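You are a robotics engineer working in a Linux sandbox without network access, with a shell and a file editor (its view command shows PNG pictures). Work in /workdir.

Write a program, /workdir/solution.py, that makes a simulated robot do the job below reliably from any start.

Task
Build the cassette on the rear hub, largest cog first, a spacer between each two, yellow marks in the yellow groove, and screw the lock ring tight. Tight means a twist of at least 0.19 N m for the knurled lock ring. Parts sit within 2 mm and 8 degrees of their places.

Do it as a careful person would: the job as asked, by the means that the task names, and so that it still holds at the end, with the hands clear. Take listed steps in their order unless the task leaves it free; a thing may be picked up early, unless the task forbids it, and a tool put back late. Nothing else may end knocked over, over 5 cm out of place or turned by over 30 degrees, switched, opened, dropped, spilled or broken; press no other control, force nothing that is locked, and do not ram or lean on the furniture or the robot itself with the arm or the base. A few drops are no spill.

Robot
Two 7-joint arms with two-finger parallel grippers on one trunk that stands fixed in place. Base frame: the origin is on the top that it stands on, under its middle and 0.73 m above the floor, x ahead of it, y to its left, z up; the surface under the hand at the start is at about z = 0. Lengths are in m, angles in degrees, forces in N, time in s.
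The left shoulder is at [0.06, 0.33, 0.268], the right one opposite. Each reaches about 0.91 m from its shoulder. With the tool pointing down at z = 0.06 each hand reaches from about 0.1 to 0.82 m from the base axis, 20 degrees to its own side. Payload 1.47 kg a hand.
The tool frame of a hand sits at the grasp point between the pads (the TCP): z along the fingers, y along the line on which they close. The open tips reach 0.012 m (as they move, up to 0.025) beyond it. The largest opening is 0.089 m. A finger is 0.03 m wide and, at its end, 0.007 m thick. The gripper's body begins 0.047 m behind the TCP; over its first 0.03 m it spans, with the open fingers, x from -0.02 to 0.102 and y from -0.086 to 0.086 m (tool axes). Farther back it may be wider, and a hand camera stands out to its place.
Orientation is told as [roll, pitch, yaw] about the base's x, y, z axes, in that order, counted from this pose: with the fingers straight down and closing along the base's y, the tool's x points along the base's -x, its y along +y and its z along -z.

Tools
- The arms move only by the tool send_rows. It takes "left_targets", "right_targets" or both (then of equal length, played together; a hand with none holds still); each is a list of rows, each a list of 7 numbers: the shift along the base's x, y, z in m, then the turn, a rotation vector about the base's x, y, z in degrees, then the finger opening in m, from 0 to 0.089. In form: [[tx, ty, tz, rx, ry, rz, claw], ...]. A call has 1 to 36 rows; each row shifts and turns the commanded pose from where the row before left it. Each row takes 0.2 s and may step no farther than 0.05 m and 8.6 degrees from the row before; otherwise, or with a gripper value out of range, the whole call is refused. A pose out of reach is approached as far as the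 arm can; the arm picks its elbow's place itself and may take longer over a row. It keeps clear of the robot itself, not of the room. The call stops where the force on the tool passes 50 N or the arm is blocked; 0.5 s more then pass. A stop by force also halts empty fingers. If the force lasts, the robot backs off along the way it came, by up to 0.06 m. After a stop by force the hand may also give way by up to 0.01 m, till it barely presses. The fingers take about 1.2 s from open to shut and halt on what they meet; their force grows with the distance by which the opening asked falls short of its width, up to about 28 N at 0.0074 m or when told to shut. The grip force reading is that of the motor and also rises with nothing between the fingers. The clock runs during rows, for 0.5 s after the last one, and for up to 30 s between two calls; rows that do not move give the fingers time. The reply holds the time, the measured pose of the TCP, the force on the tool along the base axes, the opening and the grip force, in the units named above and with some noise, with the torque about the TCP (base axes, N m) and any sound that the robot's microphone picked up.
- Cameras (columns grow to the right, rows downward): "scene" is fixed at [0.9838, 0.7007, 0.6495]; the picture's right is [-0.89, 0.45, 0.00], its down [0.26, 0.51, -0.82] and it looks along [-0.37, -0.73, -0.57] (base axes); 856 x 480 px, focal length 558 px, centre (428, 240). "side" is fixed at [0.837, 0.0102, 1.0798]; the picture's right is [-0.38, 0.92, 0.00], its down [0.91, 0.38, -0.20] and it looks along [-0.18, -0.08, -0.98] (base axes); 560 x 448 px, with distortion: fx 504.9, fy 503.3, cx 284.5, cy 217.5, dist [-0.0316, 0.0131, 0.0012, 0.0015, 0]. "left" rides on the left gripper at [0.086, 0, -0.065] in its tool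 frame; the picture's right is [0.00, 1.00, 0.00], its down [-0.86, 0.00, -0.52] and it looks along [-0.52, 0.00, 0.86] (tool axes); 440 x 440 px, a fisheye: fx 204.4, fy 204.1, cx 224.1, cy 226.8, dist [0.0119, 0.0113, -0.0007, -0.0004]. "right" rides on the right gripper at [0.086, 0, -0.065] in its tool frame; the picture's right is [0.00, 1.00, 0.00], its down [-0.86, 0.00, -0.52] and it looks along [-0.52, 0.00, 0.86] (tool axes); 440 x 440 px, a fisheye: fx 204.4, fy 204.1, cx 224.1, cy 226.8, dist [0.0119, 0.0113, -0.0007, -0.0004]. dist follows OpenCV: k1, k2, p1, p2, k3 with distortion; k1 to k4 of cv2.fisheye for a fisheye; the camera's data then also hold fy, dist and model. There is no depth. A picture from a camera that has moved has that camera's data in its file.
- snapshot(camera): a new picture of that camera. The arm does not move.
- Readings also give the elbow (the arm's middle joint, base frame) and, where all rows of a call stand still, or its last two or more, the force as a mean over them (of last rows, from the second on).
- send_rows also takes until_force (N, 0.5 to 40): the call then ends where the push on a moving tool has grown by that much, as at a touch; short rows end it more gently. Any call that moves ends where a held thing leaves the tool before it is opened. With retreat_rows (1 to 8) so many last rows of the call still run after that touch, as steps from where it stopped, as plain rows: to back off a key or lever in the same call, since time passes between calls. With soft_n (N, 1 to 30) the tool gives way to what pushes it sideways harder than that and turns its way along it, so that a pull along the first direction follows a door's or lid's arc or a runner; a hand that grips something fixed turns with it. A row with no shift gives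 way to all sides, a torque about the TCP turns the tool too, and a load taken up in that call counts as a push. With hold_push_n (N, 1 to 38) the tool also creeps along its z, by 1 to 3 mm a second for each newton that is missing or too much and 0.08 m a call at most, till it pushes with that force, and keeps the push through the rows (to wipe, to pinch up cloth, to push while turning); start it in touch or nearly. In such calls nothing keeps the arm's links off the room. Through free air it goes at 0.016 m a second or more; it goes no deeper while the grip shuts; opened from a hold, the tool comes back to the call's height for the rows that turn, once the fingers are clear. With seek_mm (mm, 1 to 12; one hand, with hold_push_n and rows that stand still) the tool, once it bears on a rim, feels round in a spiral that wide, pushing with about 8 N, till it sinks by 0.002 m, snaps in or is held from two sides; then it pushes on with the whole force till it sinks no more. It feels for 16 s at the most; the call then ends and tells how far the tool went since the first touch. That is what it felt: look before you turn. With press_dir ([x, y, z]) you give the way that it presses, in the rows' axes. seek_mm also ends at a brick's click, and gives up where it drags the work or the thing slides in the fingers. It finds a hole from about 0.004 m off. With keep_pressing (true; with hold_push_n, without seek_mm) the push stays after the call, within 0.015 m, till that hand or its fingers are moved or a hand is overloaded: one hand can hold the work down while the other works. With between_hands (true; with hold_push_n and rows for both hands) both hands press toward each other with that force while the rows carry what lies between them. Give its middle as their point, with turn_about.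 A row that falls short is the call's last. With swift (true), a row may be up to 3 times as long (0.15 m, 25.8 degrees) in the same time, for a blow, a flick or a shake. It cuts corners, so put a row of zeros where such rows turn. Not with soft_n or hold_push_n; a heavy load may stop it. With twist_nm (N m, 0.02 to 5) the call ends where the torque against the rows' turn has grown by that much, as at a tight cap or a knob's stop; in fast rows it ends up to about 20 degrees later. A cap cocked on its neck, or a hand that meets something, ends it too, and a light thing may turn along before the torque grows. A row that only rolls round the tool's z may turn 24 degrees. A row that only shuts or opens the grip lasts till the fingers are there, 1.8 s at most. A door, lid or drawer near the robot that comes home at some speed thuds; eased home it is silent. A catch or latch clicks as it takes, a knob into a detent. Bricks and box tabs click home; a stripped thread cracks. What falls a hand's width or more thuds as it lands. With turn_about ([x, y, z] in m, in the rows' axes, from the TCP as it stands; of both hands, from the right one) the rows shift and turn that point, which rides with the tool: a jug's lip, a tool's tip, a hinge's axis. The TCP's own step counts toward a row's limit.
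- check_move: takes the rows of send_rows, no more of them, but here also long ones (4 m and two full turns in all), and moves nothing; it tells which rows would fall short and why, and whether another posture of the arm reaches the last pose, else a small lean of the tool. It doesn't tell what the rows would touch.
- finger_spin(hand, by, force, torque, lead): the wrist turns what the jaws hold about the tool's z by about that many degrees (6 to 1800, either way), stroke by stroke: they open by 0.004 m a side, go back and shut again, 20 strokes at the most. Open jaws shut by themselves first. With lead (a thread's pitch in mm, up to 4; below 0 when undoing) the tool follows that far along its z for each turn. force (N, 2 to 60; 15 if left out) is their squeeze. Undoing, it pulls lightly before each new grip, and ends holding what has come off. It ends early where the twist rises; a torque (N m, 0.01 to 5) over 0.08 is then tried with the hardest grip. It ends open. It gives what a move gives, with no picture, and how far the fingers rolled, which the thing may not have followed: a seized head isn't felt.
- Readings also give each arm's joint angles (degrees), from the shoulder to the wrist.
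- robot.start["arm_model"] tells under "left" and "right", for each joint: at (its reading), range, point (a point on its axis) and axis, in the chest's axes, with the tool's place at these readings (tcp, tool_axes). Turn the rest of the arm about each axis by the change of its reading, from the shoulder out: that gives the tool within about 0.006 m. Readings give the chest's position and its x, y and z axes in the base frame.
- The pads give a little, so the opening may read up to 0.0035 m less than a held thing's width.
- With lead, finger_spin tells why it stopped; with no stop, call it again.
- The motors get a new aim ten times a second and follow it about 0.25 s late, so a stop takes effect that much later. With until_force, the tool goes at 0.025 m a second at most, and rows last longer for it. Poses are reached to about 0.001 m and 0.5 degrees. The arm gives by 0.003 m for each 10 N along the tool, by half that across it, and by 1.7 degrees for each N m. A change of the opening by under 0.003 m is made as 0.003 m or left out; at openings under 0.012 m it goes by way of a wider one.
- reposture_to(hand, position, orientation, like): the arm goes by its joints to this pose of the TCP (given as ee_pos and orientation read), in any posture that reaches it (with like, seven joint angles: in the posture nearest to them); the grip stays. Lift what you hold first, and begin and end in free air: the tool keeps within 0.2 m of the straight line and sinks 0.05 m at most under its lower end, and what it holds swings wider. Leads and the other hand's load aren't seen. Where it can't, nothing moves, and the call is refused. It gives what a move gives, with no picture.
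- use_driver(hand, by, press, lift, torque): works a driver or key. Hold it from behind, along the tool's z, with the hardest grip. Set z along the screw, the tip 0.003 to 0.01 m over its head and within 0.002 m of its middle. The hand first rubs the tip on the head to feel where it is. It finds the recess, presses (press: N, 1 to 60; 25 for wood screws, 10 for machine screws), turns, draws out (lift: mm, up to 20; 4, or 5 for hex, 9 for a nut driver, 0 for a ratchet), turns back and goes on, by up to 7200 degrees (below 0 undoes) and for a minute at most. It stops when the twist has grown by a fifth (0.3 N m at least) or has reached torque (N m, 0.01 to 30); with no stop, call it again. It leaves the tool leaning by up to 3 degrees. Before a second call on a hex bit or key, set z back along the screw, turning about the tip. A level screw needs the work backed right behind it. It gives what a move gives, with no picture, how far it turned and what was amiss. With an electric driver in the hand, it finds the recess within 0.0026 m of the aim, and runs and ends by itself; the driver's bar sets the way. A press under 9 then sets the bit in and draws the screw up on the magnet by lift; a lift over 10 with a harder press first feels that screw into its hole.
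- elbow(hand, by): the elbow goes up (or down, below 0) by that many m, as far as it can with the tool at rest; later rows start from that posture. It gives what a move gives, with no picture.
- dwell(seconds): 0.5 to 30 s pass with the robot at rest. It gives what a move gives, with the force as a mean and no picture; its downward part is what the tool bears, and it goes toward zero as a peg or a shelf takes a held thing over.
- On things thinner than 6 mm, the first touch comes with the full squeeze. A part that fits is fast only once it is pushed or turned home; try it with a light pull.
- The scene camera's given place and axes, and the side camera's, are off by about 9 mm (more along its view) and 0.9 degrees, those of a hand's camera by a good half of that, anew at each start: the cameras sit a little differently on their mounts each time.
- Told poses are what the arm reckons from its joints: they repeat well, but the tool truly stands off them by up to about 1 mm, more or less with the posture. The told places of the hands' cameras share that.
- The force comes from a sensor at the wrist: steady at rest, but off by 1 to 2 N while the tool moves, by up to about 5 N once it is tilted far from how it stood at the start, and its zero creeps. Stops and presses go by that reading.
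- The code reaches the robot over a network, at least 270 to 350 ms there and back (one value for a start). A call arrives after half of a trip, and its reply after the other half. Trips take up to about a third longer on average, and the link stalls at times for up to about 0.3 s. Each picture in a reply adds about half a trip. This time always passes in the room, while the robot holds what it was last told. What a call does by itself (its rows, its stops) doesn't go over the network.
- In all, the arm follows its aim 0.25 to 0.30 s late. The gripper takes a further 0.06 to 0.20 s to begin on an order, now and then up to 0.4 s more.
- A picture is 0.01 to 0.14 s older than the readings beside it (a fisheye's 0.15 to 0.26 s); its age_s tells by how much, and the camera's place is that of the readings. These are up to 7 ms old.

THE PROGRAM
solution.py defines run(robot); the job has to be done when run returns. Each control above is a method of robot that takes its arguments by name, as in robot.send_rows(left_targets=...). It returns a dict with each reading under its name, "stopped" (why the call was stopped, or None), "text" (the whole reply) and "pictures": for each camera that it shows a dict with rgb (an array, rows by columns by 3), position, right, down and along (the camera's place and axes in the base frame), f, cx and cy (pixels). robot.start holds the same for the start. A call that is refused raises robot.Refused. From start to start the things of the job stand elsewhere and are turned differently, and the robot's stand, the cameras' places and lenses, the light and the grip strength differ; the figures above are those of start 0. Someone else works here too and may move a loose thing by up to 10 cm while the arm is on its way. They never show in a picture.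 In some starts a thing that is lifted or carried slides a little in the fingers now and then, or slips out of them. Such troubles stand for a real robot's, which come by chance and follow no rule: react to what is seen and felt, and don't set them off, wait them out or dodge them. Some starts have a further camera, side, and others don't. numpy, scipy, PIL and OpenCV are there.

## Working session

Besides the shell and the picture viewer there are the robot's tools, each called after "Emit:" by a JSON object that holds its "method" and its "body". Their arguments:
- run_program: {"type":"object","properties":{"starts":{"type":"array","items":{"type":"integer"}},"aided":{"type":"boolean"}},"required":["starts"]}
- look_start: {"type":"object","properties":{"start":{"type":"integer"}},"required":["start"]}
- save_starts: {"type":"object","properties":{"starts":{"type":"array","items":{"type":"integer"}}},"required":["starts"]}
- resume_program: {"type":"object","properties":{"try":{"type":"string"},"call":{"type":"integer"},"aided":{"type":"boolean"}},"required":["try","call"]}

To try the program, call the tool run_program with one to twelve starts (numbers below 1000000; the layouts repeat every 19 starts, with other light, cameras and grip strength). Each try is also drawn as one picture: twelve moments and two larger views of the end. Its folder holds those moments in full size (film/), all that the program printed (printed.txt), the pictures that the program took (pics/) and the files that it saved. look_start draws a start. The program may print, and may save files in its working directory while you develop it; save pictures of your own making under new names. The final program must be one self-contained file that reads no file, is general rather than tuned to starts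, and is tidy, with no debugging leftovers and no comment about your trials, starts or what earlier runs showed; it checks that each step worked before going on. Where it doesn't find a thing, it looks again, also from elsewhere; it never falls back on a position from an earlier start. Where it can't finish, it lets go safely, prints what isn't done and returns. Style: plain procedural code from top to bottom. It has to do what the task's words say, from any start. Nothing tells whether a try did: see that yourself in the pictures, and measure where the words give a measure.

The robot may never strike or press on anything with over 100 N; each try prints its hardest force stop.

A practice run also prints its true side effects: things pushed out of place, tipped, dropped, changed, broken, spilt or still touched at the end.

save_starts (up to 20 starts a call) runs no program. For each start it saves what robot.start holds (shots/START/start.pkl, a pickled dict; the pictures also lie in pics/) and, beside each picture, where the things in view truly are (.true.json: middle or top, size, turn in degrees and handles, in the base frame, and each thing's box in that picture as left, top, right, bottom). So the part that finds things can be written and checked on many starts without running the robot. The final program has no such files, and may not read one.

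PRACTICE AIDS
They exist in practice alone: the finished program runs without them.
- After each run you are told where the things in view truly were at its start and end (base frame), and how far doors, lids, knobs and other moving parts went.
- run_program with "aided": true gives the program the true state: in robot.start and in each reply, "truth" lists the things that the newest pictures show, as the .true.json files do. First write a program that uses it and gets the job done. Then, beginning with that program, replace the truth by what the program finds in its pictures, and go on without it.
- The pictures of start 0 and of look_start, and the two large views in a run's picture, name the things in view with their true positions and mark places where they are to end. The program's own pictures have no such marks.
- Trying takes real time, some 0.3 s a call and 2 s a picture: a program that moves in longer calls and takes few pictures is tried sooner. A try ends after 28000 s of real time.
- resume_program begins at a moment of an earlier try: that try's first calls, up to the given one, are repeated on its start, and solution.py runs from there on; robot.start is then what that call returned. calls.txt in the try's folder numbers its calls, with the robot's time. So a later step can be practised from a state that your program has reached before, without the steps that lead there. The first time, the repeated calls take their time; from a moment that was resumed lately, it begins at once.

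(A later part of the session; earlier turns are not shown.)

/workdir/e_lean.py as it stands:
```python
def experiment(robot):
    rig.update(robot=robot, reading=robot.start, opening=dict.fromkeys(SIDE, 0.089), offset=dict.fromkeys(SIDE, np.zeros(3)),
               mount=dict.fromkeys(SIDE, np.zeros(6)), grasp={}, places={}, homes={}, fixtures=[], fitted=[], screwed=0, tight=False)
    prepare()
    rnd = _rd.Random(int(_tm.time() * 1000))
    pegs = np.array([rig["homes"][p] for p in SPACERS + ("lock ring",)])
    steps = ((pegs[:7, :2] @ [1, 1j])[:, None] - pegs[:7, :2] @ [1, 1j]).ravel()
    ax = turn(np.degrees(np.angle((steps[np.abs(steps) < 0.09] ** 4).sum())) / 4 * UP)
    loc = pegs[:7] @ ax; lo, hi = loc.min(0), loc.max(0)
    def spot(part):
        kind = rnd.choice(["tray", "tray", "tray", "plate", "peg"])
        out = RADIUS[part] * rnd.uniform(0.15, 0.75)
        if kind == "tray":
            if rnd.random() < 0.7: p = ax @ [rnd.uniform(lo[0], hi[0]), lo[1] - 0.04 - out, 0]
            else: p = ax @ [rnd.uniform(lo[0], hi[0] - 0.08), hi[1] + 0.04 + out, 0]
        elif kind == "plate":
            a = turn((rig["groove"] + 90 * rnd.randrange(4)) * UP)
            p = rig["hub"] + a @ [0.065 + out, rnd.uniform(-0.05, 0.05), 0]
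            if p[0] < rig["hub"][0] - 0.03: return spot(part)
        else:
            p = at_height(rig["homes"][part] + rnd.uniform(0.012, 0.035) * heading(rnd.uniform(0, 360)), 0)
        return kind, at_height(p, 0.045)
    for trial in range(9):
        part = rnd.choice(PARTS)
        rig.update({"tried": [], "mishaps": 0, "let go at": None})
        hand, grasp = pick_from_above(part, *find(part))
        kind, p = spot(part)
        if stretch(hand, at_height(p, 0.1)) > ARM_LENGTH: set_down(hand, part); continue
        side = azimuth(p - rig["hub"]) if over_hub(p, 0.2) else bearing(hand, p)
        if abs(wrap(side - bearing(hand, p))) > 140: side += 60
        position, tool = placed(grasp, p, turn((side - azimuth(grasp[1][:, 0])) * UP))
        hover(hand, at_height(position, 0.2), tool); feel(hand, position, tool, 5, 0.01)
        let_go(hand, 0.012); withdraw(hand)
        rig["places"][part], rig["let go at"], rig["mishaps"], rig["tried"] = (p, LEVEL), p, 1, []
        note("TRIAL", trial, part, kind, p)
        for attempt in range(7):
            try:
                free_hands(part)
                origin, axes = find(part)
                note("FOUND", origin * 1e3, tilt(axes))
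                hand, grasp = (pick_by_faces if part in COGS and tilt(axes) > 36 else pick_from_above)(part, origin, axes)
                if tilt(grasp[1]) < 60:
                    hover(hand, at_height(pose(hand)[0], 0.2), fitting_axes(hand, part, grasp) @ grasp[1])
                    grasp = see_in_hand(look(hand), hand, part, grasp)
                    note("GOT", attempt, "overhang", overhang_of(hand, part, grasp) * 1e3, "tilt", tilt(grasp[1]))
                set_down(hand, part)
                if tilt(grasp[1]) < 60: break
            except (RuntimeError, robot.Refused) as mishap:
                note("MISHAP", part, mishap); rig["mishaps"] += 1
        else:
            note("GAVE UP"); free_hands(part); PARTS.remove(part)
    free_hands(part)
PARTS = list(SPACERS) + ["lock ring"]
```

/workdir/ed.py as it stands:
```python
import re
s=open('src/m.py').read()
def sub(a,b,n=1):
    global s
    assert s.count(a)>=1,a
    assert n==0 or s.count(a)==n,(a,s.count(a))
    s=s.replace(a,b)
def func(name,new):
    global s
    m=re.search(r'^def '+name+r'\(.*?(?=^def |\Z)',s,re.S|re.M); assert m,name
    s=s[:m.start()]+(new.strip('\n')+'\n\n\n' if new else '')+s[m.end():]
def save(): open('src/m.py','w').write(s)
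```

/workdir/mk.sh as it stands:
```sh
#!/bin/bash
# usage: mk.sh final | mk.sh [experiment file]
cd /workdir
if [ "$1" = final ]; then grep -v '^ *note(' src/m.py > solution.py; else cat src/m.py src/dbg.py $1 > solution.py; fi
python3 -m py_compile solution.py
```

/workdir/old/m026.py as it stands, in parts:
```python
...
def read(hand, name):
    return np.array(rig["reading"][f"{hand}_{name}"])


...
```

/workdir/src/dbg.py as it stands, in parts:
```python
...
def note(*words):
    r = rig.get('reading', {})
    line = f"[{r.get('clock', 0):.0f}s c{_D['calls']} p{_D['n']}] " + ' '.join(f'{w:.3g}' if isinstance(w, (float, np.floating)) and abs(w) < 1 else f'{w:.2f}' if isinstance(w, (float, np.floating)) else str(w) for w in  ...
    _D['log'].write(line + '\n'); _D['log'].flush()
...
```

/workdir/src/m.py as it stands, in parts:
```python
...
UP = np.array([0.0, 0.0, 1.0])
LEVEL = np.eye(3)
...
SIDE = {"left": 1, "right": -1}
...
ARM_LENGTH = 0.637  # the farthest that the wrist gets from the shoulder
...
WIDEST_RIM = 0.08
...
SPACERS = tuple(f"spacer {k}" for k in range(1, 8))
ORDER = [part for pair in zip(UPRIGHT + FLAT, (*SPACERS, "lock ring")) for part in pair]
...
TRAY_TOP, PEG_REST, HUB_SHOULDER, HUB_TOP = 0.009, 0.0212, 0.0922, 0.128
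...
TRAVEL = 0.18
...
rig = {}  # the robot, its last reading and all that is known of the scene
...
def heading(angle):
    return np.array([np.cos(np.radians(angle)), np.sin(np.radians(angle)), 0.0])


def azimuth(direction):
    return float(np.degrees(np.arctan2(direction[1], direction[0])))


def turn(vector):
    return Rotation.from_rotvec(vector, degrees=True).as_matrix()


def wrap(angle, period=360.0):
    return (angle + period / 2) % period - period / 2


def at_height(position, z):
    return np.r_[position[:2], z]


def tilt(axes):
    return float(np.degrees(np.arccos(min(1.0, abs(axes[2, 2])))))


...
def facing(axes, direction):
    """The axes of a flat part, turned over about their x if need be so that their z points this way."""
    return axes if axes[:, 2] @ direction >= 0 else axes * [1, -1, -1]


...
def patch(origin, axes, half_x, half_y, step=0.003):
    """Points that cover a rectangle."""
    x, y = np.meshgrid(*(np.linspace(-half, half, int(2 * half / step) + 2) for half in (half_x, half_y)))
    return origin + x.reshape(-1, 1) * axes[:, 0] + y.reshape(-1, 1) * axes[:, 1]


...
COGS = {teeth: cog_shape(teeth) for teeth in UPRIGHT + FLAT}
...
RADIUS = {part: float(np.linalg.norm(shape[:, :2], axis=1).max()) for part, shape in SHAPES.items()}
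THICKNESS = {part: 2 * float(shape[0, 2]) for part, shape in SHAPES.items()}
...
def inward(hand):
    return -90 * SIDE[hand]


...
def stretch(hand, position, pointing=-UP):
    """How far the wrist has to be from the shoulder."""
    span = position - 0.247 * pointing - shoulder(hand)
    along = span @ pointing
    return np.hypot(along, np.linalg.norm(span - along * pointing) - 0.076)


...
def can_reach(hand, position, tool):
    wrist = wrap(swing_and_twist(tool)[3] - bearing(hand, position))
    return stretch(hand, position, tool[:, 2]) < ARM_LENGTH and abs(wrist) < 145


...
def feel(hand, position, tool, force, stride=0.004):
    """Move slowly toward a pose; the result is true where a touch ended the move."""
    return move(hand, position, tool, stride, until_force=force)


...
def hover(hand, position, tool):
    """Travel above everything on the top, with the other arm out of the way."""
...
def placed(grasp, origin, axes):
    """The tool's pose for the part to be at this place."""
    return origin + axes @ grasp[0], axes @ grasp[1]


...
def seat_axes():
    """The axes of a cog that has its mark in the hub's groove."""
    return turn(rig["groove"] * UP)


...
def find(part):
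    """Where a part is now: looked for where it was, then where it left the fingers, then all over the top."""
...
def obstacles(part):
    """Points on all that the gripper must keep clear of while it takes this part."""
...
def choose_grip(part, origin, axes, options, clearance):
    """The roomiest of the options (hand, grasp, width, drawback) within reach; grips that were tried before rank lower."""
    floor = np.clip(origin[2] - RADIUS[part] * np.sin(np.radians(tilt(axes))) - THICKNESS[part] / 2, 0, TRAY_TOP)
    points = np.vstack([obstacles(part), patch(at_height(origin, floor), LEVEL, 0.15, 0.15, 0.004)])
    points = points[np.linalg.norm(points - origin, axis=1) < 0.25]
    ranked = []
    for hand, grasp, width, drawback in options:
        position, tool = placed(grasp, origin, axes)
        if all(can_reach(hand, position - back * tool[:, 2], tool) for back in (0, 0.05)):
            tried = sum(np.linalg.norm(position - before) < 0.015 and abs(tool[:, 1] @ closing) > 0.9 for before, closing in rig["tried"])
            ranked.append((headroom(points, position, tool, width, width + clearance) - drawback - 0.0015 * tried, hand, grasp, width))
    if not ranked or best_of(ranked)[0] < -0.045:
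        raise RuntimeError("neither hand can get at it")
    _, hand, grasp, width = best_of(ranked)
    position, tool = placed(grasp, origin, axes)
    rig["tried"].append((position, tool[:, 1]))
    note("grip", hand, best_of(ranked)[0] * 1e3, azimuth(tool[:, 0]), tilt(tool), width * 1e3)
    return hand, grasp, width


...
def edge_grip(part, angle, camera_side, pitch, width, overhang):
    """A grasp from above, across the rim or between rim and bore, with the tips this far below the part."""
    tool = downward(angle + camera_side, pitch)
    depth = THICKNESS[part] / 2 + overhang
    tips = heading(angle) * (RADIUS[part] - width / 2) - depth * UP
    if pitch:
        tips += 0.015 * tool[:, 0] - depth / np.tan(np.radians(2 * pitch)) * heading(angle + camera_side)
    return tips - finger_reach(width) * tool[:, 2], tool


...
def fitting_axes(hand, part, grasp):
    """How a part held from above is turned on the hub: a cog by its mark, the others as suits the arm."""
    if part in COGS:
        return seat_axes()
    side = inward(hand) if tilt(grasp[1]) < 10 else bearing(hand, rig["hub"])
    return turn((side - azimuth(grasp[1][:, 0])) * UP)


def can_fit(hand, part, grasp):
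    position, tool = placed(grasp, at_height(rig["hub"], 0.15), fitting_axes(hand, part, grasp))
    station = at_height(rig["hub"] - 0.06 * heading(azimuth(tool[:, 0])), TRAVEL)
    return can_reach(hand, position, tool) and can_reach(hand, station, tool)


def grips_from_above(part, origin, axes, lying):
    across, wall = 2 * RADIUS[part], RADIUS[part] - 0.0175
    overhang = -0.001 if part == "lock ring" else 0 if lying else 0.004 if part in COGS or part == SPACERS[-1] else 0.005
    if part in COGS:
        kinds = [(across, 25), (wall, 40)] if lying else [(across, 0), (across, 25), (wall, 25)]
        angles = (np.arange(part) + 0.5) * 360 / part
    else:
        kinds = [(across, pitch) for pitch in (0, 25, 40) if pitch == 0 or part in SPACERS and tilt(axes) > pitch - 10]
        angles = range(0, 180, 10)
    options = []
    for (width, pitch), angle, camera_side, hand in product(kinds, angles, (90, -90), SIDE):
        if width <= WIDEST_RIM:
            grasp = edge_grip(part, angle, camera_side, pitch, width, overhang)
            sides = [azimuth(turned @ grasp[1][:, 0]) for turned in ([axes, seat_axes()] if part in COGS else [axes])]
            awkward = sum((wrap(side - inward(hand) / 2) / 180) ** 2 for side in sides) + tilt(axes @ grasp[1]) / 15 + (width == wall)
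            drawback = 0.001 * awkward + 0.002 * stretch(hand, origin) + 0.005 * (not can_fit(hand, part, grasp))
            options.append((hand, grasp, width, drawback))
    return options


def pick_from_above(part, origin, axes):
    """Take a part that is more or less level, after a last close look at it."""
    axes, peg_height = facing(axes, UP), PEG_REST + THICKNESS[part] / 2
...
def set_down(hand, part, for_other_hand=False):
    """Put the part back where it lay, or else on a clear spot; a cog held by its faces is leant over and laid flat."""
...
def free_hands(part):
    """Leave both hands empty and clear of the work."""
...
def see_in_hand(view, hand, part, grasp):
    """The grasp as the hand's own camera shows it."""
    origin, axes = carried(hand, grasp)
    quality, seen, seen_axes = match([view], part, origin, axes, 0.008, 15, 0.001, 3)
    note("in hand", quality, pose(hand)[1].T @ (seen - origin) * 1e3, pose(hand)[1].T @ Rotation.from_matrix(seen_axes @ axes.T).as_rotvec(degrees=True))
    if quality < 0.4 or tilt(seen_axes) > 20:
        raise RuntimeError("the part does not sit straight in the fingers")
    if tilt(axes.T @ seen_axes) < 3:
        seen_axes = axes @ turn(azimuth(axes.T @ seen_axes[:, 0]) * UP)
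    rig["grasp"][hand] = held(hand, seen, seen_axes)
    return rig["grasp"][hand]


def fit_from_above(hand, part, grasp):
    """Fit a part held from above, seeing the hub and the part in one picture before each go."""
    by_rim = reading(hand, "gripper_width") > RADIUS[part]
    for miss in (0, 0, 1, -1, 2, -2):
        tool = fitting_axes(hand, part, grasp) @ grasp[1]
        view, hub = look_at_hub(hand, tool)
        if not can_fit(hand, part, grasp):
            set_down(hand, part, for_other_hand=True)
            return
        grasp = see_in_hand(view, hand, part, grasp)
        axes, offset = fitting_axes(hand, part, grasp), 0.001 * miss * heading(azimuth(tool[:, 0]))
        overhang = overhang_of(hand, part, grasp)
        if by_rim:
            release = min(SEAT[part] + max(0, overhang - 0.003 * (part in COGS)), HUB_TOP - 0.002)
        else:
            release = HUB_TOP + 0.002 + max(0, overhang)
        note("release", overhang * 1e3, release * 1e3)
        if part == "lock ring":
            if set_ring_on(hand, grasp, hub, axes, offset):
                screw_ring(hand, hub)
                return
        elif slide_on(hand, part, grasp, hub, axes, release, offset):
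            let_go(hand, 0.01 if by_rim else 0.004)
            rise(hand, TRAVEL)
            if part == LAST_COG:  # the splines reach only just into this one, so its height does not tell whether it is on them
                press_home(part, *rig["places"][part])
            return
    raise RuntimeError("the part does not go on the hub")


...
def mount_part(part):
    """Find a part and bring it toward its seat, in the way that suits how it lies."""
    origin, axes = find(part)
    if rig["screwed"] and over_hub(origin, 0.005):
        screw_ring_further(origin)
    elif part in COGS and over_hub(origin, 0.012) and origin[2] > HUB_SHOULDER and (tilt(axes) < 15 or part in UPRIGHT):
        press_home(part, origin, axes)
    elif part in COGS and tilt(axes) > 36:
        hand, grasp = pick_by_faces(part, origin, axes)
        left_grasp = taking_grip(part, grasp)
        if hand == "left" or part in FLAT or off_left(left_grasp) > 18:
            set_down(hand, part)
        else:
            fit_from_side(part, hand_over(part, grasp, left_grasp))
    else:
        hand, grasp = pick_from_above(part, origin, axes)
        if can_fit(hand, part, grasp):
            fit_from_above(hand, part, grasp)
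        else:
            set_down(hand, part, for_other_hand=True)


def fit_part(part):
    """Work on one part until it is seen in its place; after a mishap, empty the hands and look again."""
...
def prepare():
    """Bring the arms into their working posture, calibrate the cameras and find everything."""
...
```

```bash
cd /workdir; for s in 104 3; do echo == $s; grep -E "TRIAL|FOUND|GOT|MISHAP|GAVE|SLIP|grip (left|right)|moved in|touched" runs/030_start$s/log.txt | awk '/TRIAL/{t=1} /GOT/{print; t=0} t' | cut -d']' -f2- | cut -c1-110; done
```

```text
== 104
 TRIAL 0 spacer 6 plate [0.65 0.13 0.04]
 FOUND [652.93 138.03   8.08] 21.74
 grip left -1.31 61.98 3.26 41.60
 moved in 4.09 False
 MISHAP spacer 6 the fingers did not get the part
 FOUND [683.72 139.49   0.3 ] 1.73
 grip left -2.64 49.87 0 41.60
 moved in 0.118 False
 touched [ 0.72 -0.36  0.12]
 GOT 1 overhang -1.52 tilt 0.286
 TRIAL 1 spacer 3 plate [ 0.6  -0.01  0.04]
 FOUND [602.83  -7.36   8.65] 20.78
 grip left -0.984 -110.41 4.97 41.60
 moved in -0.426 False
 GOT 0 overhang 5.07 tilt 24.64
 TRIAL 2 spacer 2 peg [0.62 0.21 0.04]
 FOUND [620.87 205.61  17.86] 22.51
 grip left -1.25 -29.11 4.02 41.60
 moved in 0.563 False
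 GOT 0 overhang 4.53 tilt 25.21
 TRIAL 3 spacer 2 tray [0.52 0.17 0.04]
 FOUND [522.17 170.78   7.47] 15.73
 grip left -3.79 -62.29 13.30 41.60
 moved in 0.219 False
 MISHAP spacer 2 the fingers did not get the part
 FOUND [534.13 180.09   8.24] 17.24
 grip left -5.20 -62.56 12.95 41.60
 moved in -0.111 False
 GOT 1 overhang 3.14 tilt 25.36
 TRIAL 4 lock ring peg [0.5  0.36 0.04]
 FOUND [496.9  361.75  13.7 ] 6.00
 grip left 0.435 -90.00 6.00 39.40
 moved in 0.671 False
 GOT 0 overhang -0.862 tilt 4.30
 TRIAL 5 spacer 2 tray [0.6  0.43 0.04]
 FOUND [599.58 428.82   6.19] 14.71
 grip left -5.86 -90.00 14.71 41.60
 moved in 3.26 False
 GOT 0 overhang 1.26 tilt 0.26
 TRIAL 6 lock ring tray [0.64 0.17 0.04]
 FOUND [637.95 168.36  11.26] 10.25
 grip left -1.97 69.70 10.25 39.40
 moved in 0.248 False
 MISHAP lock ring the part does not sit straight in the fingers
 FOUND [522.32 337.95  13.24] 0.248
 grip left 0.3 -50.00 0.248 39.40
 moved in 0.145 False
 GOT 1 overhang -1.17 tilt 0.0559
 TRIAL 7 spacer 7 tray [0.65 0.17 0.04]
 FOUND [647.67 164.86   6.09] 15.05
 grip left -16.84 48.98 15.05 41.60
 moved in 36.01 True
 MISHAP spacer 7 the fingers met something beside the part
 FOUND [647.55 164.74   6.35] 15.00
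 grip left -18.09 49.02 15.00 41.60
 moved in 35.40 True
 MISHAP spacer 7 the fingers met something beside the part
 FOUND [647.8  164.73   7.47] 15.29
 grip left -19.04 48.96 15.29 41.60
 moved in 34.66 True
 MISHAP spacer 7 the fingers met something beside the part
 FOUND [647.79 164.84   6.58] 15.17
 grip left -20.95 48.97 15.17 41.60
 moved in 36.42 True
 MISHAP spacer 7 the fingers met something beside the part
 FOUND [648.14 165.19   5.99] 15.02
 grip left -22.18 59.12 15.02 41.60
 moved in 36.53 True
 MISHAP spacer 7 the fingers met something beside the part
 FOUND [647.83 165.15   6.  ] 15.06
 grip left -24.43 48.96 15.06 41.60
 moved in 36.71 True
 MISHAP spacer 7 the fingers met something beside the part
 FOUND [648.07 165.14   5.85] 14.83
 grip left -25.21 59.15 14.83 41.60
 moved in 35.73 True
 MISHAP spacer 7 the fingers met something beside the part
 GAVE UP
 grip left -0.413 -90.00 0 41.60
 moved in 0.105 False
 TRIAL 8 spacer 2 tray [0.57 0.17 0.04]
 FOUND [570.33 170.87  13.97] 6.16
 grip left -4.98 89.90 6.16 41.60
 moved in 1.14 False
 GOT 0 overhang 1.46 tilt 0.207
== 3
 TRIAL 0 spacer 4 plate [ 0.57 -0.06  0.04]
 FOUND [574.36 -56.91   8.92] 20.29
 grip left -1.08 -79.79 4.81 41.60
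 moved in 0.349 False
 GOT 0 overhang 4.98 tilt 25.07
 TRIAL 1 spacer 7 tray [0.56 0.12 0.04]
 FOUND [563.55 114.85   1.47] 1.17
 grip right -1.26 80.15 0 41.60
 moved in 0.231 False
 touched [ 0.26  0.06 -1.27]
 GOT 0 overhang 0.306 tilt 0.224
 TRIAL 3 spacer 1 tray [0.52 0.13 0.04]
 FOUND [524.47 130.41   7.56] 17.94
 grip left -3.28 -72.09 10.66 41.60
 moved in 0.555 False
 GOT 0 overhang 1.51 tilt 25.16
 TRIAL 4 spacer 6 peg [0.7  0.32 0.04]
 FOUND [725.49 326.68   5.74] 14.51
 MISHAP spacer 6 neither hand can get at it
 FOUND [724.65 325.55   7.12] 15.10
 grip left -0.0678 -8.80 9.92 41.60
 moved in 0.716 False
 GOT 1 overhang 3.85 tilt 24.79
 TRIAL 5 spacer 2 tray [0.5  0.12 0.04]
 FOUND [495.5  119.86   1.69] 0.386
 grip left -1.04 -130.00 8.54e-07 41.60
 moved in -0.0167 False
 touched [0.83 0.62 7.88]
 MISHAP spacer 2 the fingers met something beside the part
 FOUND [495.25 119.71   1.66] 0.175
 grip right -1.14 80.00 0 41.60
 moved in 0.439 False
 touched [ 1.   -0.41 -1.96]
 GOT 1 overhang 0.509 tilt 0.199
```

```bash
cd /workdir && for s in 7; do echo == $s; grep -E "TRIAL|FOUND|GOT|MISHAP|GAVE|SLIP|grip (left|right)|moved in|touched" runs/030_start$s/log.txt | awk '/TRIAL/{t=1} /GOT|GAVE/{print; t=0} t' | cut -d']' -f2- | sed 's/MISHAP spacer . the/M/; s/ \+/ /g' | tr '\n' '|' | sed 's/| FOUND/\n F/g; s/| TRIAL/\nTRIAL/g' | cut -c1-170; done
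```

```text
== 7
 TRIAL 0 spacer 4 tray [0.42 0.08 0.04]
 F [418.35 80.56 6.63] 15.67| grip left -41.89 -90.36 9.39 41.60| moved in 18.66 True| M fingers met something beside the part
 F [418.04 80.42 6.06] 15.52| grip left -43.79 -90.17 9.49 41.60| moved in 18.93 True| M fingers met something beside the part
 F [418.26 80.64 6.62] 15.41| grip left -44.54 -90.11 9.59 41.60| moved in 18.68 True| M fingers met something beside the part
 F [418.22 80.76 6.61] 15.76| MISHAP spacer 4 neither hand can get at it
 F [418.18 80.61 6.57] 15.86| MISHAP spacer 4 neither hand can get at it
 F [418.42 80.77 6.39] 15.81| MISHAP spacer 4 neither hand can get at it
 F [417.72 80.63 5.64] 15.77| MISHAP spacer 4 neither hand can get at it| GAVE UP
TRIAL 1 spacer 5 tray [0.55 0.08 0.04]
 F [547.31 76.6 6.95] 18.23| grip left 0.518 -90.37 6.83 41.60| moved in 3.12 False| M fingers did not get the part
 F [538.22 82.48 7.83] 19.52| grip left -1.48 -81.09 6.93 41.60| moved in 1.08 False| GOT 1 overhang 1.39 tilt 25.17
TRIAL 2 spacer 7 tray [0.47 0.08 0.04]
 F [465.71 77.08 5.79] 15.13| grip right -11.54 59.12 15.13 41.60| moved in 34.00 True| M fingers met something beside the part
 F [465.94 76.89 6.23] 15.05| grip right -12.42 59.10 15.05 41.60| moved in 10.99 True| M fingers met something beside the part
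 F [465.77 76.76 6.45] 15.09| grip right -18.22 69.33 15.09 41.60| moved in 36.93 True| M fingers met something beside the part
 F [465.81 76.59 6.1 ] 15.01| grip right -20.11 69.33 15.01 41.60| moved in 37.70 True| M fingers met something beside the part
 F [465.94 76.7 7.02] 15.35| grip right -20.49 69.32 15.35 41.60| moved in 36.68 True| M fingers met something beside the part
 F [465.74 76.42 6.48] 15.37| grip right -22.49 69.32 15.37 41.60| moved in 37.49 True| M fingers met something beside the part
 F [465.68 76.69 6.31] 15.19| grip right -20.02 59.11 15.19 41.60| moved in 22.78 True| M fingers met something beside the part| GAVE UP
TRIAL 3 spacer 3 tray [0.48 0.07 0.04]
 F [480.02 67.31 7.37] 16.88| grip left -15.22 -134.63 23.87 41.60| moved in 11.61 True| M fingers met something beside the part
 F [480. 67.3 6.91] 16.66| grip right -16.51 68.18 16.66 41.60| moved in 6.34 True| M fingers met something beside the part
 F [479.83 67.33 7.22] 16.62| grip left -16.77 -134.82 23.55 41.60| moved in 11.74 True| M fingers met something beside the part
 F [479.74 67.47 6.67] 16.72| grip right -18.28 68.15 16.72 41.60| moved in 6.08 True| M fingers met something beside the part
 F [480.03 67.21 7.44] 16.84| grip left -18.07 -134.89 23.34 41.60| moved in 11.66 True| M fingers met something beside the part
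 F [480. 67.45 7.38] 17.04| grip left -19.70 -134.94 23.16 41.60| moved in 11.93 True| M fingers met something beside the part
 F [479.87 67.27 7.26] 17.21| grip left -21.50 -134.72 23.57 41.60| moved in 11.76 True| M fingers met something beside the part| GAVE UP
TRIAL 4 spacer 6 tray [0.43 0.34 0.04]
 F [431.8 337.28 6.62] 16.67| grip left -0.259 89.19 8.53 41.60| moved in -0.506 False| GOT 0 overhang 4.64 tilt 24.90
TRIAL 5 spacer 6 tray [0.44 0.08 0.04]
 F [435.74 69.24 7.36] 14.16| MISHAP spacer 6 neither hand can get at it
 F [435.57 69.18 7.5 ] 14.23| MISHAP spacer 6 neither hand can get at it
 F [435.62 69.27 7.11] 14.72| MISHAP spacer 6 neither hand can get at it
 F [435.56 69.29 7.01] 14.52| MISHAP spacer 6 neither hand can get at it
 F [435.92 68.99 8.05] 14.57| MISHAP spacer 6 neither hand can get at it
 F [435.58 69.35 6.78] 14.59| MISHAP spacer 6 neither hand can get at it
 F [435.66 69.22 6.95] 14.70| MISHAP spacer 6 neither hand can get at it| GAVE UP
TRIAL 6 spacer 2 tray [0.41 0.08 0.04]
 F [401.71 74.52 7.45] 17.58| grip right -23.03 100.41 17.58 41.60| moved in 20.06 True| M fingers met something beside the part
 F [401.63 75.13 8.52] 18.09| grip right -24.06 101.79 18.09 41.60| moved in 19.34 True| M fingers met something beside the part
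 F [401.43 74.29 6.82] 16.45| grip right -25.77 100.19 16.45 41.60| moved in 19.85 True| M fingers met something beside the part
 F [401.7 74.35 7.17] 17.36| grip right -29.04 110.28 17.36 41.60| moved in 20.29 True| M fingers met something beside the part
 F [401.41 74.28 7.7 ] 17.74| grip right -30.11 110.39 17.74 41.60| moved in 20.27 True| M fingers met something beside the part
 F [401.77 74.19 7.99] 18.00| grip right -31.06 110.67 18.00 41.60| moved in 20.04 True| M fingers met something beside the part
 F [401.53 73.77 7.06] 17.78| grip right -33.54 110.45 17.78 41.60| moved in 20.81 True| M fingers met something beside the part| GAVE UP
TRIAL 7 spacer 5 tray [0.41 0.34 0.04]
 F [411.44 342.4 6.11] 15.47| grip left -0.93 89.38 9.72 41.60| moved in 0.251 False| GOT 0 overhang 3.84 tilt 24.90
TRIAL 8 spacer 1 tray [0.43 0.08 0.04]|
```

View /workdir/runs/030_start7/film/11_2496s.png

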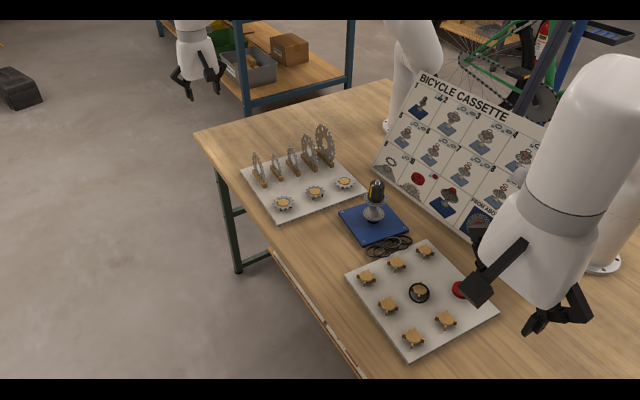

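```bash
cd /workdir && python3 - <<'E'
from ed import *
sub('''    points = np.vstack([obstacles(part), patch(at_height(origin, floor), LEVEL, 0.15, 0.15, 0.004)])
''','''    ground = patch(at_height(origin, TRAY_TOP), LEVEL, 0.15, 0.15, 0.003)
    ground[(ground - origin) @ facing(axes, UP)[:, 2] > -THICKNESS[part] / 2, 2] = floor  # a part that leans has an edge under it
    points = np.vstack([obstacles(part), ground])
''')
sub('''        tips += 0.015 * tool[:, 0] - depth''','''        tips += 0.015 * np.sign(pitch) * tool[:, 0] - depth''')
func('can_fit','''
def can_fit(hand, part, grasp):
    position, tool = placed(grasp, at_height(rig["hub"], 0.15), fitting_axes(hand, part, grasp))
    station = at_height(rig["hub"] - 0.06 * heading(azimuth(tool[:, 0])), TRAVEL)
    return can_reach(hand, position, tool) and can_reach(hand, station, tool)


def needs_new_grip(part, grasp):
    """A camera that hangs low does not see the hub, and the lock ring has to turn about the tool's axis."""
    return grasp[1][2, 0] < -0.15 or part == "lock ring" and tilt(grasp[1]) > 5
''')
func('grips_from_above','''
def grips_from_above(part, origin, axes, lying):
    across, wall = 2 * RADIUS[part], RADIUS[part] - 0.0175
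    overhang = -0.001 if part == "lock ring" else 0 if lying else 0.004 if part in COGS or part == SPACERS[-1] else 0.005
    pitches = [pitch for pitch in (-25, -15, 0, 25, 40) if pitch == 0 or tilt(axes) > max(5, abs(pitch) - 13)]
    if part not in COGS:
        kinds = [(across, pitch) for pitch in pitches]
    elif lying:
        kinds = [(across, 25), (wall, 40)]
    else:
        kinds = [(across, 0), *product((across, wall), {25, min(pitches)} - {0})]
    angles = (np.arange(part) + 0.5) * 360 / part if part in COGS else range(0, 180, 10)
    options = []
    for (width, pitch), angle, camera_side, hand in product(kinds, angles, (90, -90), SIDE):
        if width <= WIDEST_RIM:
            grasp = edge_grip(part, angle, camera_side, pitch, width, overhang)
            sides = [azimuth(turned @ grasp[1][:, 0]) for turned in ([axes, seat_axes()] if part in COGS else [axes])]
            awkward = sum((wrap(side - inward(hand) / 2) / 180) ** 2 for side in sides) + tilt(axes @ grasp[1]) / 15 + (width == wall)
            detours = 0.005 * (not can_fit(hand, part, grasp)) + 0.002 * needs_new_grip(part, grasp)
            options.append((hand, grasp, width, 0.001 * awkward + 0.002 * stretch(hand, origin) + detours))
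    return options
''')
sub('''        grasp = see_in_hand(view, hand, part, grasp)
''','''        grasp = see_in_hand(view, hand, part, grasp)
''')
sub('''    if quality < 0.4 or tilt(seen_axes) > 20:
        raise RuntimeError("the part does not sit straight in the fingers")
    if tilt(axes.T @ seen_axes) < 3:
        seen_axes = axes @ turn(azimuth(axes.T @ seen_axes[:, 0]) * UP)
''','''    if quality < 0.4 or tilt(seen_axes) > (5 if part == "lock ring" else 20):
        raise RuntimeError("the part does not sit straight in the fingers")
    if tilt(axes.T @ seen_axes) < 3:
        seen_axes = axes @ turn(azimuth(axes.T @ seen_axes[:, 0]) * UP)
''')
sub('''        if can_fit(hand, part, grasp):
            fit_from_above(hand, part, grasp)
        else:
            set_down(hand, part, for_other_hand=True)
''','''        if needs_new_grip(part, grasp):
            set_down(hand, part)
        elif can_fit(hand, part, grasp):
            fit_from_above(hand, part, grasp)
        else:
            set_down(hand, part, for_other_hand=True)
''')
save()
s=open('e_lean.py').read()
s=s.replace("if tilt(grasp[1]) < 60:\n                    hover","if needs_new_grip(part, grasp): note('REGRIP')\n                elif tilt(grasp[1]) < 60:\n                    hover")
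s=s.replace("if tilt(grasp[1]) < 60: break","if tilt(grasp[1]) < 60 and not needs_new_grip(part, grasp): break")
s=s.replace("at_height(p, 0.045)","at_height(p, 0.03 if kind == 'peg' else 0.02)")
s=s.replace("""        hand, grasp = pick_from_above(part, *find(part))
        kind, p = spot(part)
        if stretch(hand, at_height(p, 0.1)) > ARM_LENGTH: set_down(hand, part); continue
""","""        hand, grasp = pick_from_above(part, *find(part))
        kind, p = spot(part)
        while stretch(hand, at_height(p, 0.1)) > ARM_LENGTH: kind, p = spot(part)
""")
s=s.replace("hover(hand, at_height(position, 0.2), tool); feel(hand, position, tool, 5, 0.01)","""try: hover(hand, at_height(position, 0.2), tool); feel(hand, position, tool, 5, 0.01)
        except RuntimeError as e: note("natural", e)""")
s=s.replace("""note("GAVE UP"); free_hands(part); PARTS.remove(part)""","""note("GAVE UP"); break""")
s=s.replace("""    prepare()
""","""    prepare()
    if LOADED:
        for part in ORDER[:2]: fit_part(part)
        PARTS.remove("spacer 1")
""")
s+="LOADED = True\n"
open('e_lean.py','w').write(s)
E
grep -h "in hand" runs/02[5-9]_*/log.txt | wc -l; for f in runs/02[5-9]_*/log.txt; do grep -A12 "find lock ring" $f | grep "in hand" | cut -d']' -f2-; done | head -30; ./mk.sh e_lean.py
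```

```text
350
 in hand 0.706 [-0.64 -0.42  0.28] [-0.12 -0.57  0.  ]
 in hand 0.717 [-0.55 -0.39 -0.46] [ 0.08 -2.    0.01]
 in hand 0.571 [-0.36 -0.61 -0.12] [-0.1  -0.03  0.  ]
 in hand 0.763 [-0.48 -0.27  0.02] [ 0.5  -0.96  0.01]
 in hand 0.719 [0.18 0.94 0.1 ] [ 0.07 -0.89  0.  ]
 in hand 0.604 [-0.75  1.2   0.1 ] [-0.49  0.06 -0.  ]
 in hand 0.752 [ 0.16  1.85 -0.26] [ 0.08 -1.37  0.  ]
 in hand 0.727 [-0.44 -0.13  0.38] [ 0.02  0.58 -0.  ]
 in hand 0.687 [-0.5   0.17 -0.16] [-0.68 -1.62 -0.01]
 in hand 0.679 [ 0.3  -0.59 -0.44] [-0.12 -1.51 -0.01]
 in hand 0.727 [0.17 0.91 0.07] [-0.4  -0.67  0.  ]
 in hand 0.582 [-0.48  0.68 -0.11] [-0.35 -0.69 -0.  ]
 in hand 0.614 [-0.04  0.07 -0.01] [-0.24  0.58  0.  ]
 in hand 0.692 [0.35 1.58 0.11] [ 0.45 -0.32  0.  ]
 in hand 0.668 [-0.1   0.87 -0.06] [-0.33 -0.56 -0.  ]
 in hand 0.773 [-0.27 -1.12  0.01] [-0.18 -1.12 -0.01]
 in hand 0.719 [1.23 0.18 0.05] [-0.03  0.21  0.  ]
 in hand 0.717 [-0.06 -0.8  -0.08] [ 0.01 -0.86 -0.  ]
```

Emit:
{"method": "run_program", "body": {"starts": [7,106,104], "aided": true}}

```text
start 7: the program ran to its end; ended at 1497 s after 637 calls; force stops 0; side effects: none; picture: runs/031_start7/film.png
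truly, at the start (base frame, m): rear hub middle [0.424, -0.015, 0.068], turned 82.0 degrees; twenty eight tooth cog middle [0.385, -0.3, 0.067], turned -93.0 degrees; twenty four tooth cog middle [0.437, -0.303, 0.059], turned -93.0 degrees; twenty one tooth cog middle [0.592, -0.31, 0.053], turned -93.0 degrees; eighteen tooth cog middle [0.488, -0.305, 0.047], turned -93.0 degrees; sixteen tooth cog middle [0.54, -0.308, 0.043], turned -93.0 degrees; fourteen tooth cog middle [0.403, -0.171, 0.022], turned 122.0 degrees; thirteen tooth cog middle [0.587, -0.18, 0.022], turned 37.0 degrees; twelve tooth cog middle [0.495, -0.175, 0.022], turned 157.0 degrees; cassette spacer middle [0.551, 0.122, 0.023], turned 87.0 degrees; cassette spacer middle [0.556, 0.202, 0.023], turned 87.0 degrees; cassette spacer middle [0.561, 0.282, 0.023], turned 87.0 degrees; cassette spacer middle [0.472, 0.127, 0.023], turned 87.0 degrees; cassette spacer middle [0.476, 0.207, 0.023], turned 87.0 degrees; cassette spacer middle [0.481, 0.287, 0.023], turned 87.0 degrees; cassette spacer middle [0.392, 0.132, 0.023], turned 87.0 degrees
truly, at the end (base frame, m): rear hub middle [0.424, -0.015, 0.068], turned 82.0 degrees; twenty eight tooth cog middle [0.424, -0.015, 0.093], turned 83.0 degrees; twenty four tooth cog middle [0.437, -0.303, 0.059], turned -93.0 degrees; twenty one tooth cog middle [0.592, -0.31, 0.053], turned -93.0 degrees; eighteen tooth cog middle [0.488, -0.305, 0.047], turned -93.0 degrees; sixteen tooth cog middle [0.54, -0.308, 0.043], turned -93.0 degrees; fourteen tooth cog middle [0.403, -0.171, 0.022], turned 122.0 degrees; thirteen tooth cog middle [0.587, -0.18, 0.022], turned 37.0 degrees; twelve tooth cog middle [0.495, -0.175, 0.022], turned 157.0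 degrees; cassette spacer middle [0.424, -0.015, 0.095], turned 8.0 degrees; cassette spacer middle [0.557, 0.204, 0.023], turned -7.0 degrees; cassette spacer middle [0.421, -0.45, 0.002], turned -93.0 degrees; cassette spacer middle [0.473, 0.129, 0.023], turned 7.0 degrees; cassette spacer middle [0.478, 0.209, 0.023], turned 175.0 degrees; cassette spacer middle [0.582, -0.01, 0.002], turned 100.0 degrees; cassette spacer middle [0.399, 0.139, 0.019], turned 78.0 degrees

start 106: the program ran to its end; ended at 1244 s after 491 calls; force stops 0; side effects: none; picture: runs/031_start106/film.png
truly, at the start (base frame, m): rear hub middle [0.564, -0.012, 0.068], turned 101.0 degrees; twenty eight tooth cog middle [0.477, -0.294, 0.067], turned -90.0 degrees; twenty four tooth cog middle [0.529, -0.294, 0.059], turned -90.0 degrees; twenty one tooth cog middle [0.685, -0.295, 0.053], turned -90.0 degrees; eighteen tooth cog middle [0.581, -0.294, 0.047], turned -90.0 degrees; sixteen tooth cog middle [0.633, -0.294, 0.043], turned -90.0 degrees; fourteen tooth cog middle [0.489, -0.164, 0.022], turned 125.0 degrees; thirteen tooth cog middle [0.673, -0.165, 0.022], turned 40.0 degrees; twelve tooth cog middle [0.581, -0.164, 0.022], turned 160.0 degrees; cassette spacer middle [0.646, 0.134, 0.023], turned 83.0 degrees; cassette spacer middle [0.655, 0.214, 0.023], turned 83.0 degrees; cassette spacer middle [0.665, 0.293, 0.023], turned 83.0 degrees; cassette spacer middle [0.567, 0.144, 0.023], turned 83.0 degrees; cassette spacer middle [0.576, 0.223, 0.023], turned 83.0 degrees; cassette spacer middle [0.585, 0.303, 0.023], turned 83.0 degrees; cassette spacer middle [0.487, 0.153, 0.023], turned 83.0 degrees
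truly, at the end (base frame, m): rear hub middle [0.564, -0.012, 0.068], turned 101.0 degrees; twenty eight tooth cog middle [0.564, -0.012, 0.097], turned 101.0 degrees; twenty four tooth cog middle [0.529, -0.294, 0.06], turned -90.0 degrees; twenty one tooth cog middle [0.685, -0.295, 0.053], turned -90.0 degrees; eighteen tooth cog middle [0.581, -0.294, 0.047], turned -90.0 degrees; sixteen tooth cog middle [0.633, -0.294, 0.043], turned -90.0 degrees; fourteen tooth cog middle [0.489, -0.164, 0.022], turned 125.0 degrees; thirteen tooth cog middle [0.673, -0.165, 0.022], turned 40.0 degrees; twelve tooth cog middle [0.581, -0.164, 0.022], turned 160.0 degrees; cassette spacer middle [0.564, -0.012, 0.099], turned 5.0 degrees; cassette spacer middle [0.422, -0.417, 0.002], turned 37.0 degrees; cassette spacer middle [0.637, 0.006, 0.021], turned 101.0 degrees; cassette spacer middle [0.567, 0.144, 0.023], turned 83.0 degrees; cassette spacer middle [0.577, 0.223, 0.023], turned 100.0 degrees; cassette spacer middle [0.586, 0.303, 0.023], turned 83.0 degrees; cassette spacer middle [0.482, 0.161, 0.019], turned 84.0 degrees
Traceback (most recent call last):
  File "solution.py", line 1468, in run
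    (globals().get('experiment') or _run)(_Spy(robot))
    ~~~~~~~~~~~~~~~~~~~~~~~~~~~~~~~~~~~~~^^^^^^^^^^^^^
  File "solution.py", line 1515, in experiment
    origin, axes = find(part)
                   ~~~~^^^^^^
  File "solution.py", line 825, in find
    raise LookupError(f"the {name_of(part)} is nowhere to be seen")
LookupError: the spacer 6 is nowhere to be seen

start 104: the program ran to its end; ended at 1409 s after 582 calls; force stops 0; side effects: none; picture: runs/031_start104/film.png
truly, at the start (base frame, m): rear hub middle [0.598, 0.083, 0.068], turned 64.0 degrees; twenty eight tooth cog middle [0.489, -0.219, 0.067], turned -94.0 degrees; twenty four tooth cog middle [0.541, -0.223, 0.059], turned -94.0 degrees; twenty one tooth cog middle [0.697, -0.234, 0.053], turned -94.0 degrees; eighteen tooth cog middle [0.593, -0.226, 0.047], turned -94.0 degrees; sixteen tooth cog middle [0.645, -0.23, 0.043], turned -94.0 degrees; fourteen tooth cog middle [0.51, -0.09, 0.022], turned 121.0 degrees; thirteen tooth cog middle [0.694, -0.103, 0.022], turned 36.0 degrees; twelve tooth cog middle [0.602, -0.097, 0.022], turned 156.0 degrees; cassette spacer middle [0.68, 0.22, 0.023], turned 90.0 degrees; cassette spacer middle [0.68, 0.3, 0.023], turned 90.0 degrees; cassette spacer middle [0.68, 0.38, 0.023], turned 90.0 degrees; cassette spacer middle [0.6, 0.22, 0.023], turned 90.0 degrees; cassette spacer middle [0.6, 0.3, 0.023], turned 90.0 degrees; cassette spacer middle [0.6, 0.38, 0.023], turned 90.0 degrees; cassette spacer middle [0.52, 0.22, 0.023], turned 90.0 degrees
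truly, at the end (base frame, m): rear hub middle [0.598, 0.083, 0.068], turned 64.0 degrees; twenty eight tooth cog middle [0.598, 0.083, 0.093], turned 63.0 degrees; twenty four tooth cog middle [0.541, -0.223, 0.06], turned -94.0 degrees; twenty one tooth cog middle [0.697, -0.234, 0.053], turned -94.0 degrees; eighteen tooth cog middle [0.593, -0.226, 0.047], turned -94.0 degrees; sixteen tooth cog middle [0.645, -0.23, 0.043], turned -94.0 degrees; fourteen tooth cog middle [0.51, -0.09, 0.022], turned 121.0 degrees; thirteen tooth cog middle [0.694, -0.103, 0.022], turned 36.0 degrees; twelve tooth cog middle [0.602, -0.097, 0.022], turned 156.0 degrees; cassette spacer middle [0.598, 0.083, 0.095], turned -2.0 degrees; cassette spacer middle [0.681, 0.298, 0.023], turned 176.0 degrees; cassette spacer middle [0.682, 0.379, 0.023], turned 100.0 degrees; cassette spacer middle [0.601, 0.22, 0.023], turned 106.0 degrees; cassette spacer middle [0.6, 0.297, 0.023], turned 90.0 degrees; cassette spacer middle [0.601, 0.379, 0.023], turned 57.0 degrees; cassette spacer middle [0.52, 0.217, 0.023], turned 90.0 degrees
```

```bash
cd /workdir && cat > lean.sh <<'E'
for d in runs/$1_*; do echo == $d; grep -E "seated|TRIAL|FOUND|GOT|MISHAP|GAVE|SLIP|grip (left|right)|moved in|touched|REGRIP|natural" $d/log.txt | awk '/TRIAL/{t=1} /GOT|GAVE|seated/{print; t=0} t' | sed 's/^\[[0-9]*s c\([0-9]*\) p\([0-9]*\)\] \(TRIAL.*\)/] \3 c\1 p\2/' | cut -d']' -f2- | sed 's/MISHAP \(spacer .\|lock ring\|[0-9]*\) the/M/; s/ \+/ /g' | tr '\n' '|' | sed 's/| FOUND/\n F/g; s/| TRIAL/\nTRIAL/g' | cut -c1-170; echo; done
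E
bash lean.sh 031
```

```text
== runs/031_start104
 seated 28 0.683 [-0.09 0.46 0.28] 0.13 -0.233| seated spacer 1 1.00 1.00
TRIAL 0 spacer 6 tray [0.58 0.43 0.02] c144 p33
 F [581.75 430.85 6.4 ] 13.23| grip left -0.906 89.97 11.77 41.60| moved in 0.288 False| GOT 0 overhang 4.45 tilt 24.93
TRIAL 1 spacer 7 peg [0.6 0.35 0.03] c184 p40
 F [599.29 348.36 16.75] 20.83| grip left 0.733 -89.81 4.17 41.60| moved in -0.0798 False| GOT 0 overhang 3.61 tilt 24.73
TRIAL 2 spacer 7 tray [0.59 0.17 0.02] c225 p47
 F [594.53 172.9 12.41] 1.62| grip left -0.46 69.99 0 41.60| moved in 0.00175 False| touched [ 0.09 0.48 -3. ]| GOT 0 overhang 3.41 tilt 3.37
TRIAL 3 spacer 7 tray [0.53 0.18 0.02] c273 p57
 F [525.79 174. 8.92] 19.56| grip left -5.06 118.94 9.78 41.60| moved in 0.0421 False| REGRIP
 F [600.96 377.83 22.87] 0.816| grip left -0.197 -0.00168 0 41.60| moved in -0.698 False| GOT 1 overhang 4.40 tilt 0.568
TRIAL 4 spacer 6 tray [0.65 0.17 0.02] c335 p67
 F [645.24 170.85 7.05] 16.36| grip left -3.42 90.12 1.42 41.60| moved in 3.06 False| M fingers did not get the part
 F [649.27 168.59 7.35] 16.50| grip left -6.14 61.26 8.62 41.60| moved in 0.561 False| REGRIP
 F [686.03 384.16 19.57] 25.65| grip left -3.55 22.67 11.96 41.60| moved in 0.777 False| GOT 2 overhang 3.82 tilt 25.15
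TRIAL 5 spacer 2 peg [0.58 0.22 0.03] c413 p80
 F [583.42 222.1 18.96] 25.20| grip left -3.22 -18.42 50.18 41.60| moved in -0.833 False| GOT 0 overhang 5.34 tilt 24.93
TRIAL 6 lock ring tray [0.57 0.17 0.02] c454 p87
 F [569.3 174.95 16.58] 0.932| grip left 0.543 80.00 0.932 39.40| moved in 0.442 False| GOT 0 overhang -0.428 tilt 2.92
TRIAL 7 spacer 5 peg [0.71 0.31 0.03] c495 p94
 F [732.28 306.14 5. ] 13.46| grip left -2.28 0.531 11.54 41.60| moved in -1.08 False| GOT 0 overhang 4.92 tilt 25.17
TRIAL 8 lock ring tray [0.62 0.17 0.02] c535 p101
 F [621.23 164.92 12.55] 0.319| grip left -0.781 70.00 0.319 39.40| moved in 0.487 False| M part does not sit straight in the fingers
 F [521.3 338.74 13.41] 0.257| grip left 0.46 -40.00 0.257 39.40| moved in 0.677 False| GOT 1 overhang -1.75 tilt 0.257|

== runs/031_start106
 seated 28 0.69 [0.07 0.39 0.48] 0.238 -0.457| seated spacer 1 1.00 1.00
TRIAL 0 spacer 6 tray [0.52 0.37 0.02] c123 p30
 F [516.93 365.33 6.48] 12.92| grip left -1.38 89.61 12.14 41.60| moved in 0.178 False| GOT 0 overhang 3.83 tilt 25.49
TRIAL 1 spacer 4 tray [0.49 0.1 0.02] c163 p37
 F [494.56 102.05 6.63] 15.47| grip right -2.79 79.85 0.982 41.60| moved in 1.92 True| M fingers did not get the part
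 F [483.83 101.64 5.59] 15.15| grip right -4.69 79.94 1.17 41.60| M part is no longer there
 F [483.91 101.67 6.1 ] 14.81| grip right -5.76 79.92 1.10 41.60| moved in 0.146 False| REGRIP
 F [ 419.45 -416.73 1.95] 0.104| grip right -0.59 40.00 8.54e-07 41.60| moved in 0.0783 False| touched [ 0.78 0.53 -1.42]| GOT 3 overhang 0.426 tilt 0.00273
TRIAL 2 spacer 5 plate [0.64 0.01 0.02] c260 p53
 F [641.58 10.47 6.92] 15.68| grip left -20.28 -91.46 32.85 41.60| moved in 6.67 True| M fingers met something beside the part
 F [641.64 10.67 8.98] 23.49| grip left -4.11 0.399 7.05 41.60| moved in -0.566 False| GOT 1 overhang 3.67 tilt 21.79
TRIAL 3 spacer 6 plate [0.64 0.01 0.02] c328 p69|

== runs/031_start7
 seated 28 0.703 [-0.21 0.15 0.22] 0.286 1.27| seated spacer 1 1.00 0.978
TRIAL 0 spacer 2 peg [0.47 0.15 0.03] c135 p31
 F [474.56 146.92 18.47] 24.54| grip right -0.832 80.78 1.04 41.60| moved in 0.183 False| GOT 0 overhang 4.23 tilt 25.02
TRIAL 1 spacer 4 tray [0.46 0.34 0.02] c179 p38
 F [463.52 342.82 5.09] 12.05| grip left -2.43 -99.73 3.14 41.60| moved in 0.181 False| REGRIP
 F [555.61 202.48 22.53] 0.71| grip left -0.309 -10.00 0 41.60| moved in 0.106 False| GOT 1 overhang 4.43 tilt 0.0983
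TRIAL 2 spacer 7 tray [0.41 0.09 0.02] c241 p48
 F [408.21 86.03 7.92] 17.32| grip right -3.11 89.65 7.74 41.60| moved in 0.234 False| REGRIP| M right arm was stopped (stopped in row 5 (right hand): the arm was blocked
 F [579.72 -8.05 1.87] 0.743| grip right -1.07 40.00 0 41.60| moved in -0.636 False| touched [ 0.14 -0.98 -1.84]| GOT 3 overhang 0.649 tilt 0.203
TRIAL 3 spacer 6 tray [0.49 0.07 0.02] c320 p58
 F [490.2 74.35 6.76] 16.29| grip right -1.76 88.57 8.73 41.60| moved in -0.169 False| REGRIP
 F [ 500.42 -449.41 1.52] 0.156| grip right -0.762 40.00 0 41.60| moved in -0.207 False| touched [ 0.08 0. -1.31]| GOT 1 overhang 0.244 tilt 0.00493
TRIAL 4 spacer 5 peg [0.45 0.19 0.03] c388 p68
 F [453.2 184.58 19.28] 21.58| grip left -0.456 -112.50 8.50 41.60| moved in 0.771 False| GOT 0 overhang 3.76 tilt 25.17
TRIAL 5 spacer 4 peg [0.55 0.18 0.03] c428 p75
 F [546.94 177.17 17.76] 22.60| grip left 0.83 -111.10 2.50 41.60| moved in 0.026 False| SLIP? None 0.0421 0.2 [0.55 0.17 0.06]| GOT 0 overhang 3.83 tilt 25.09
TRIAL 6 spacer 3 peg [0.38 0.14 0.03] c469 p82
 F [380.61 140.06 19.37] 26.18| grip right -3.65 166.77 11.80 41.60| moved in -0.356 False| GOT 0 overhang 4.98 tilt 24.91
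TRIAL 7 spacer 6 tray [0.42 0.08 0.02] c513 p89
 F [422.22 77.9 6.47] 14.27| grip right -2.66 89.93 0.784 41.60| moved in 0.652 False| REGRIP
 F [ 419.47 -449.41 1.76] 0.165| grip right -0.645 10.00 0 41.60| moved in -0.387 False| touched [ 0.03 -0.13 -1.49]| SLIP? stopped in row 10 (right hand): the held thing
 F [ 418.74 -452.05 1.61] 0.325| grip right -0.737 -20.00 0 41.60| moved in 0.248 False| touched [ 0.33 0.11 -1.45]| GOT 2 overhang 0.262 tilt 0.1
TRIAL 8 spacer 2 peg [0.45 0.13 0.03] c609 p105
 F [452.76 131.18 19.27] 25.14| grip right -1.04 168.28 1.98 41.60| moved in -0.26 False| GOT 0 overhang 4.55 tilt 25.26|
```

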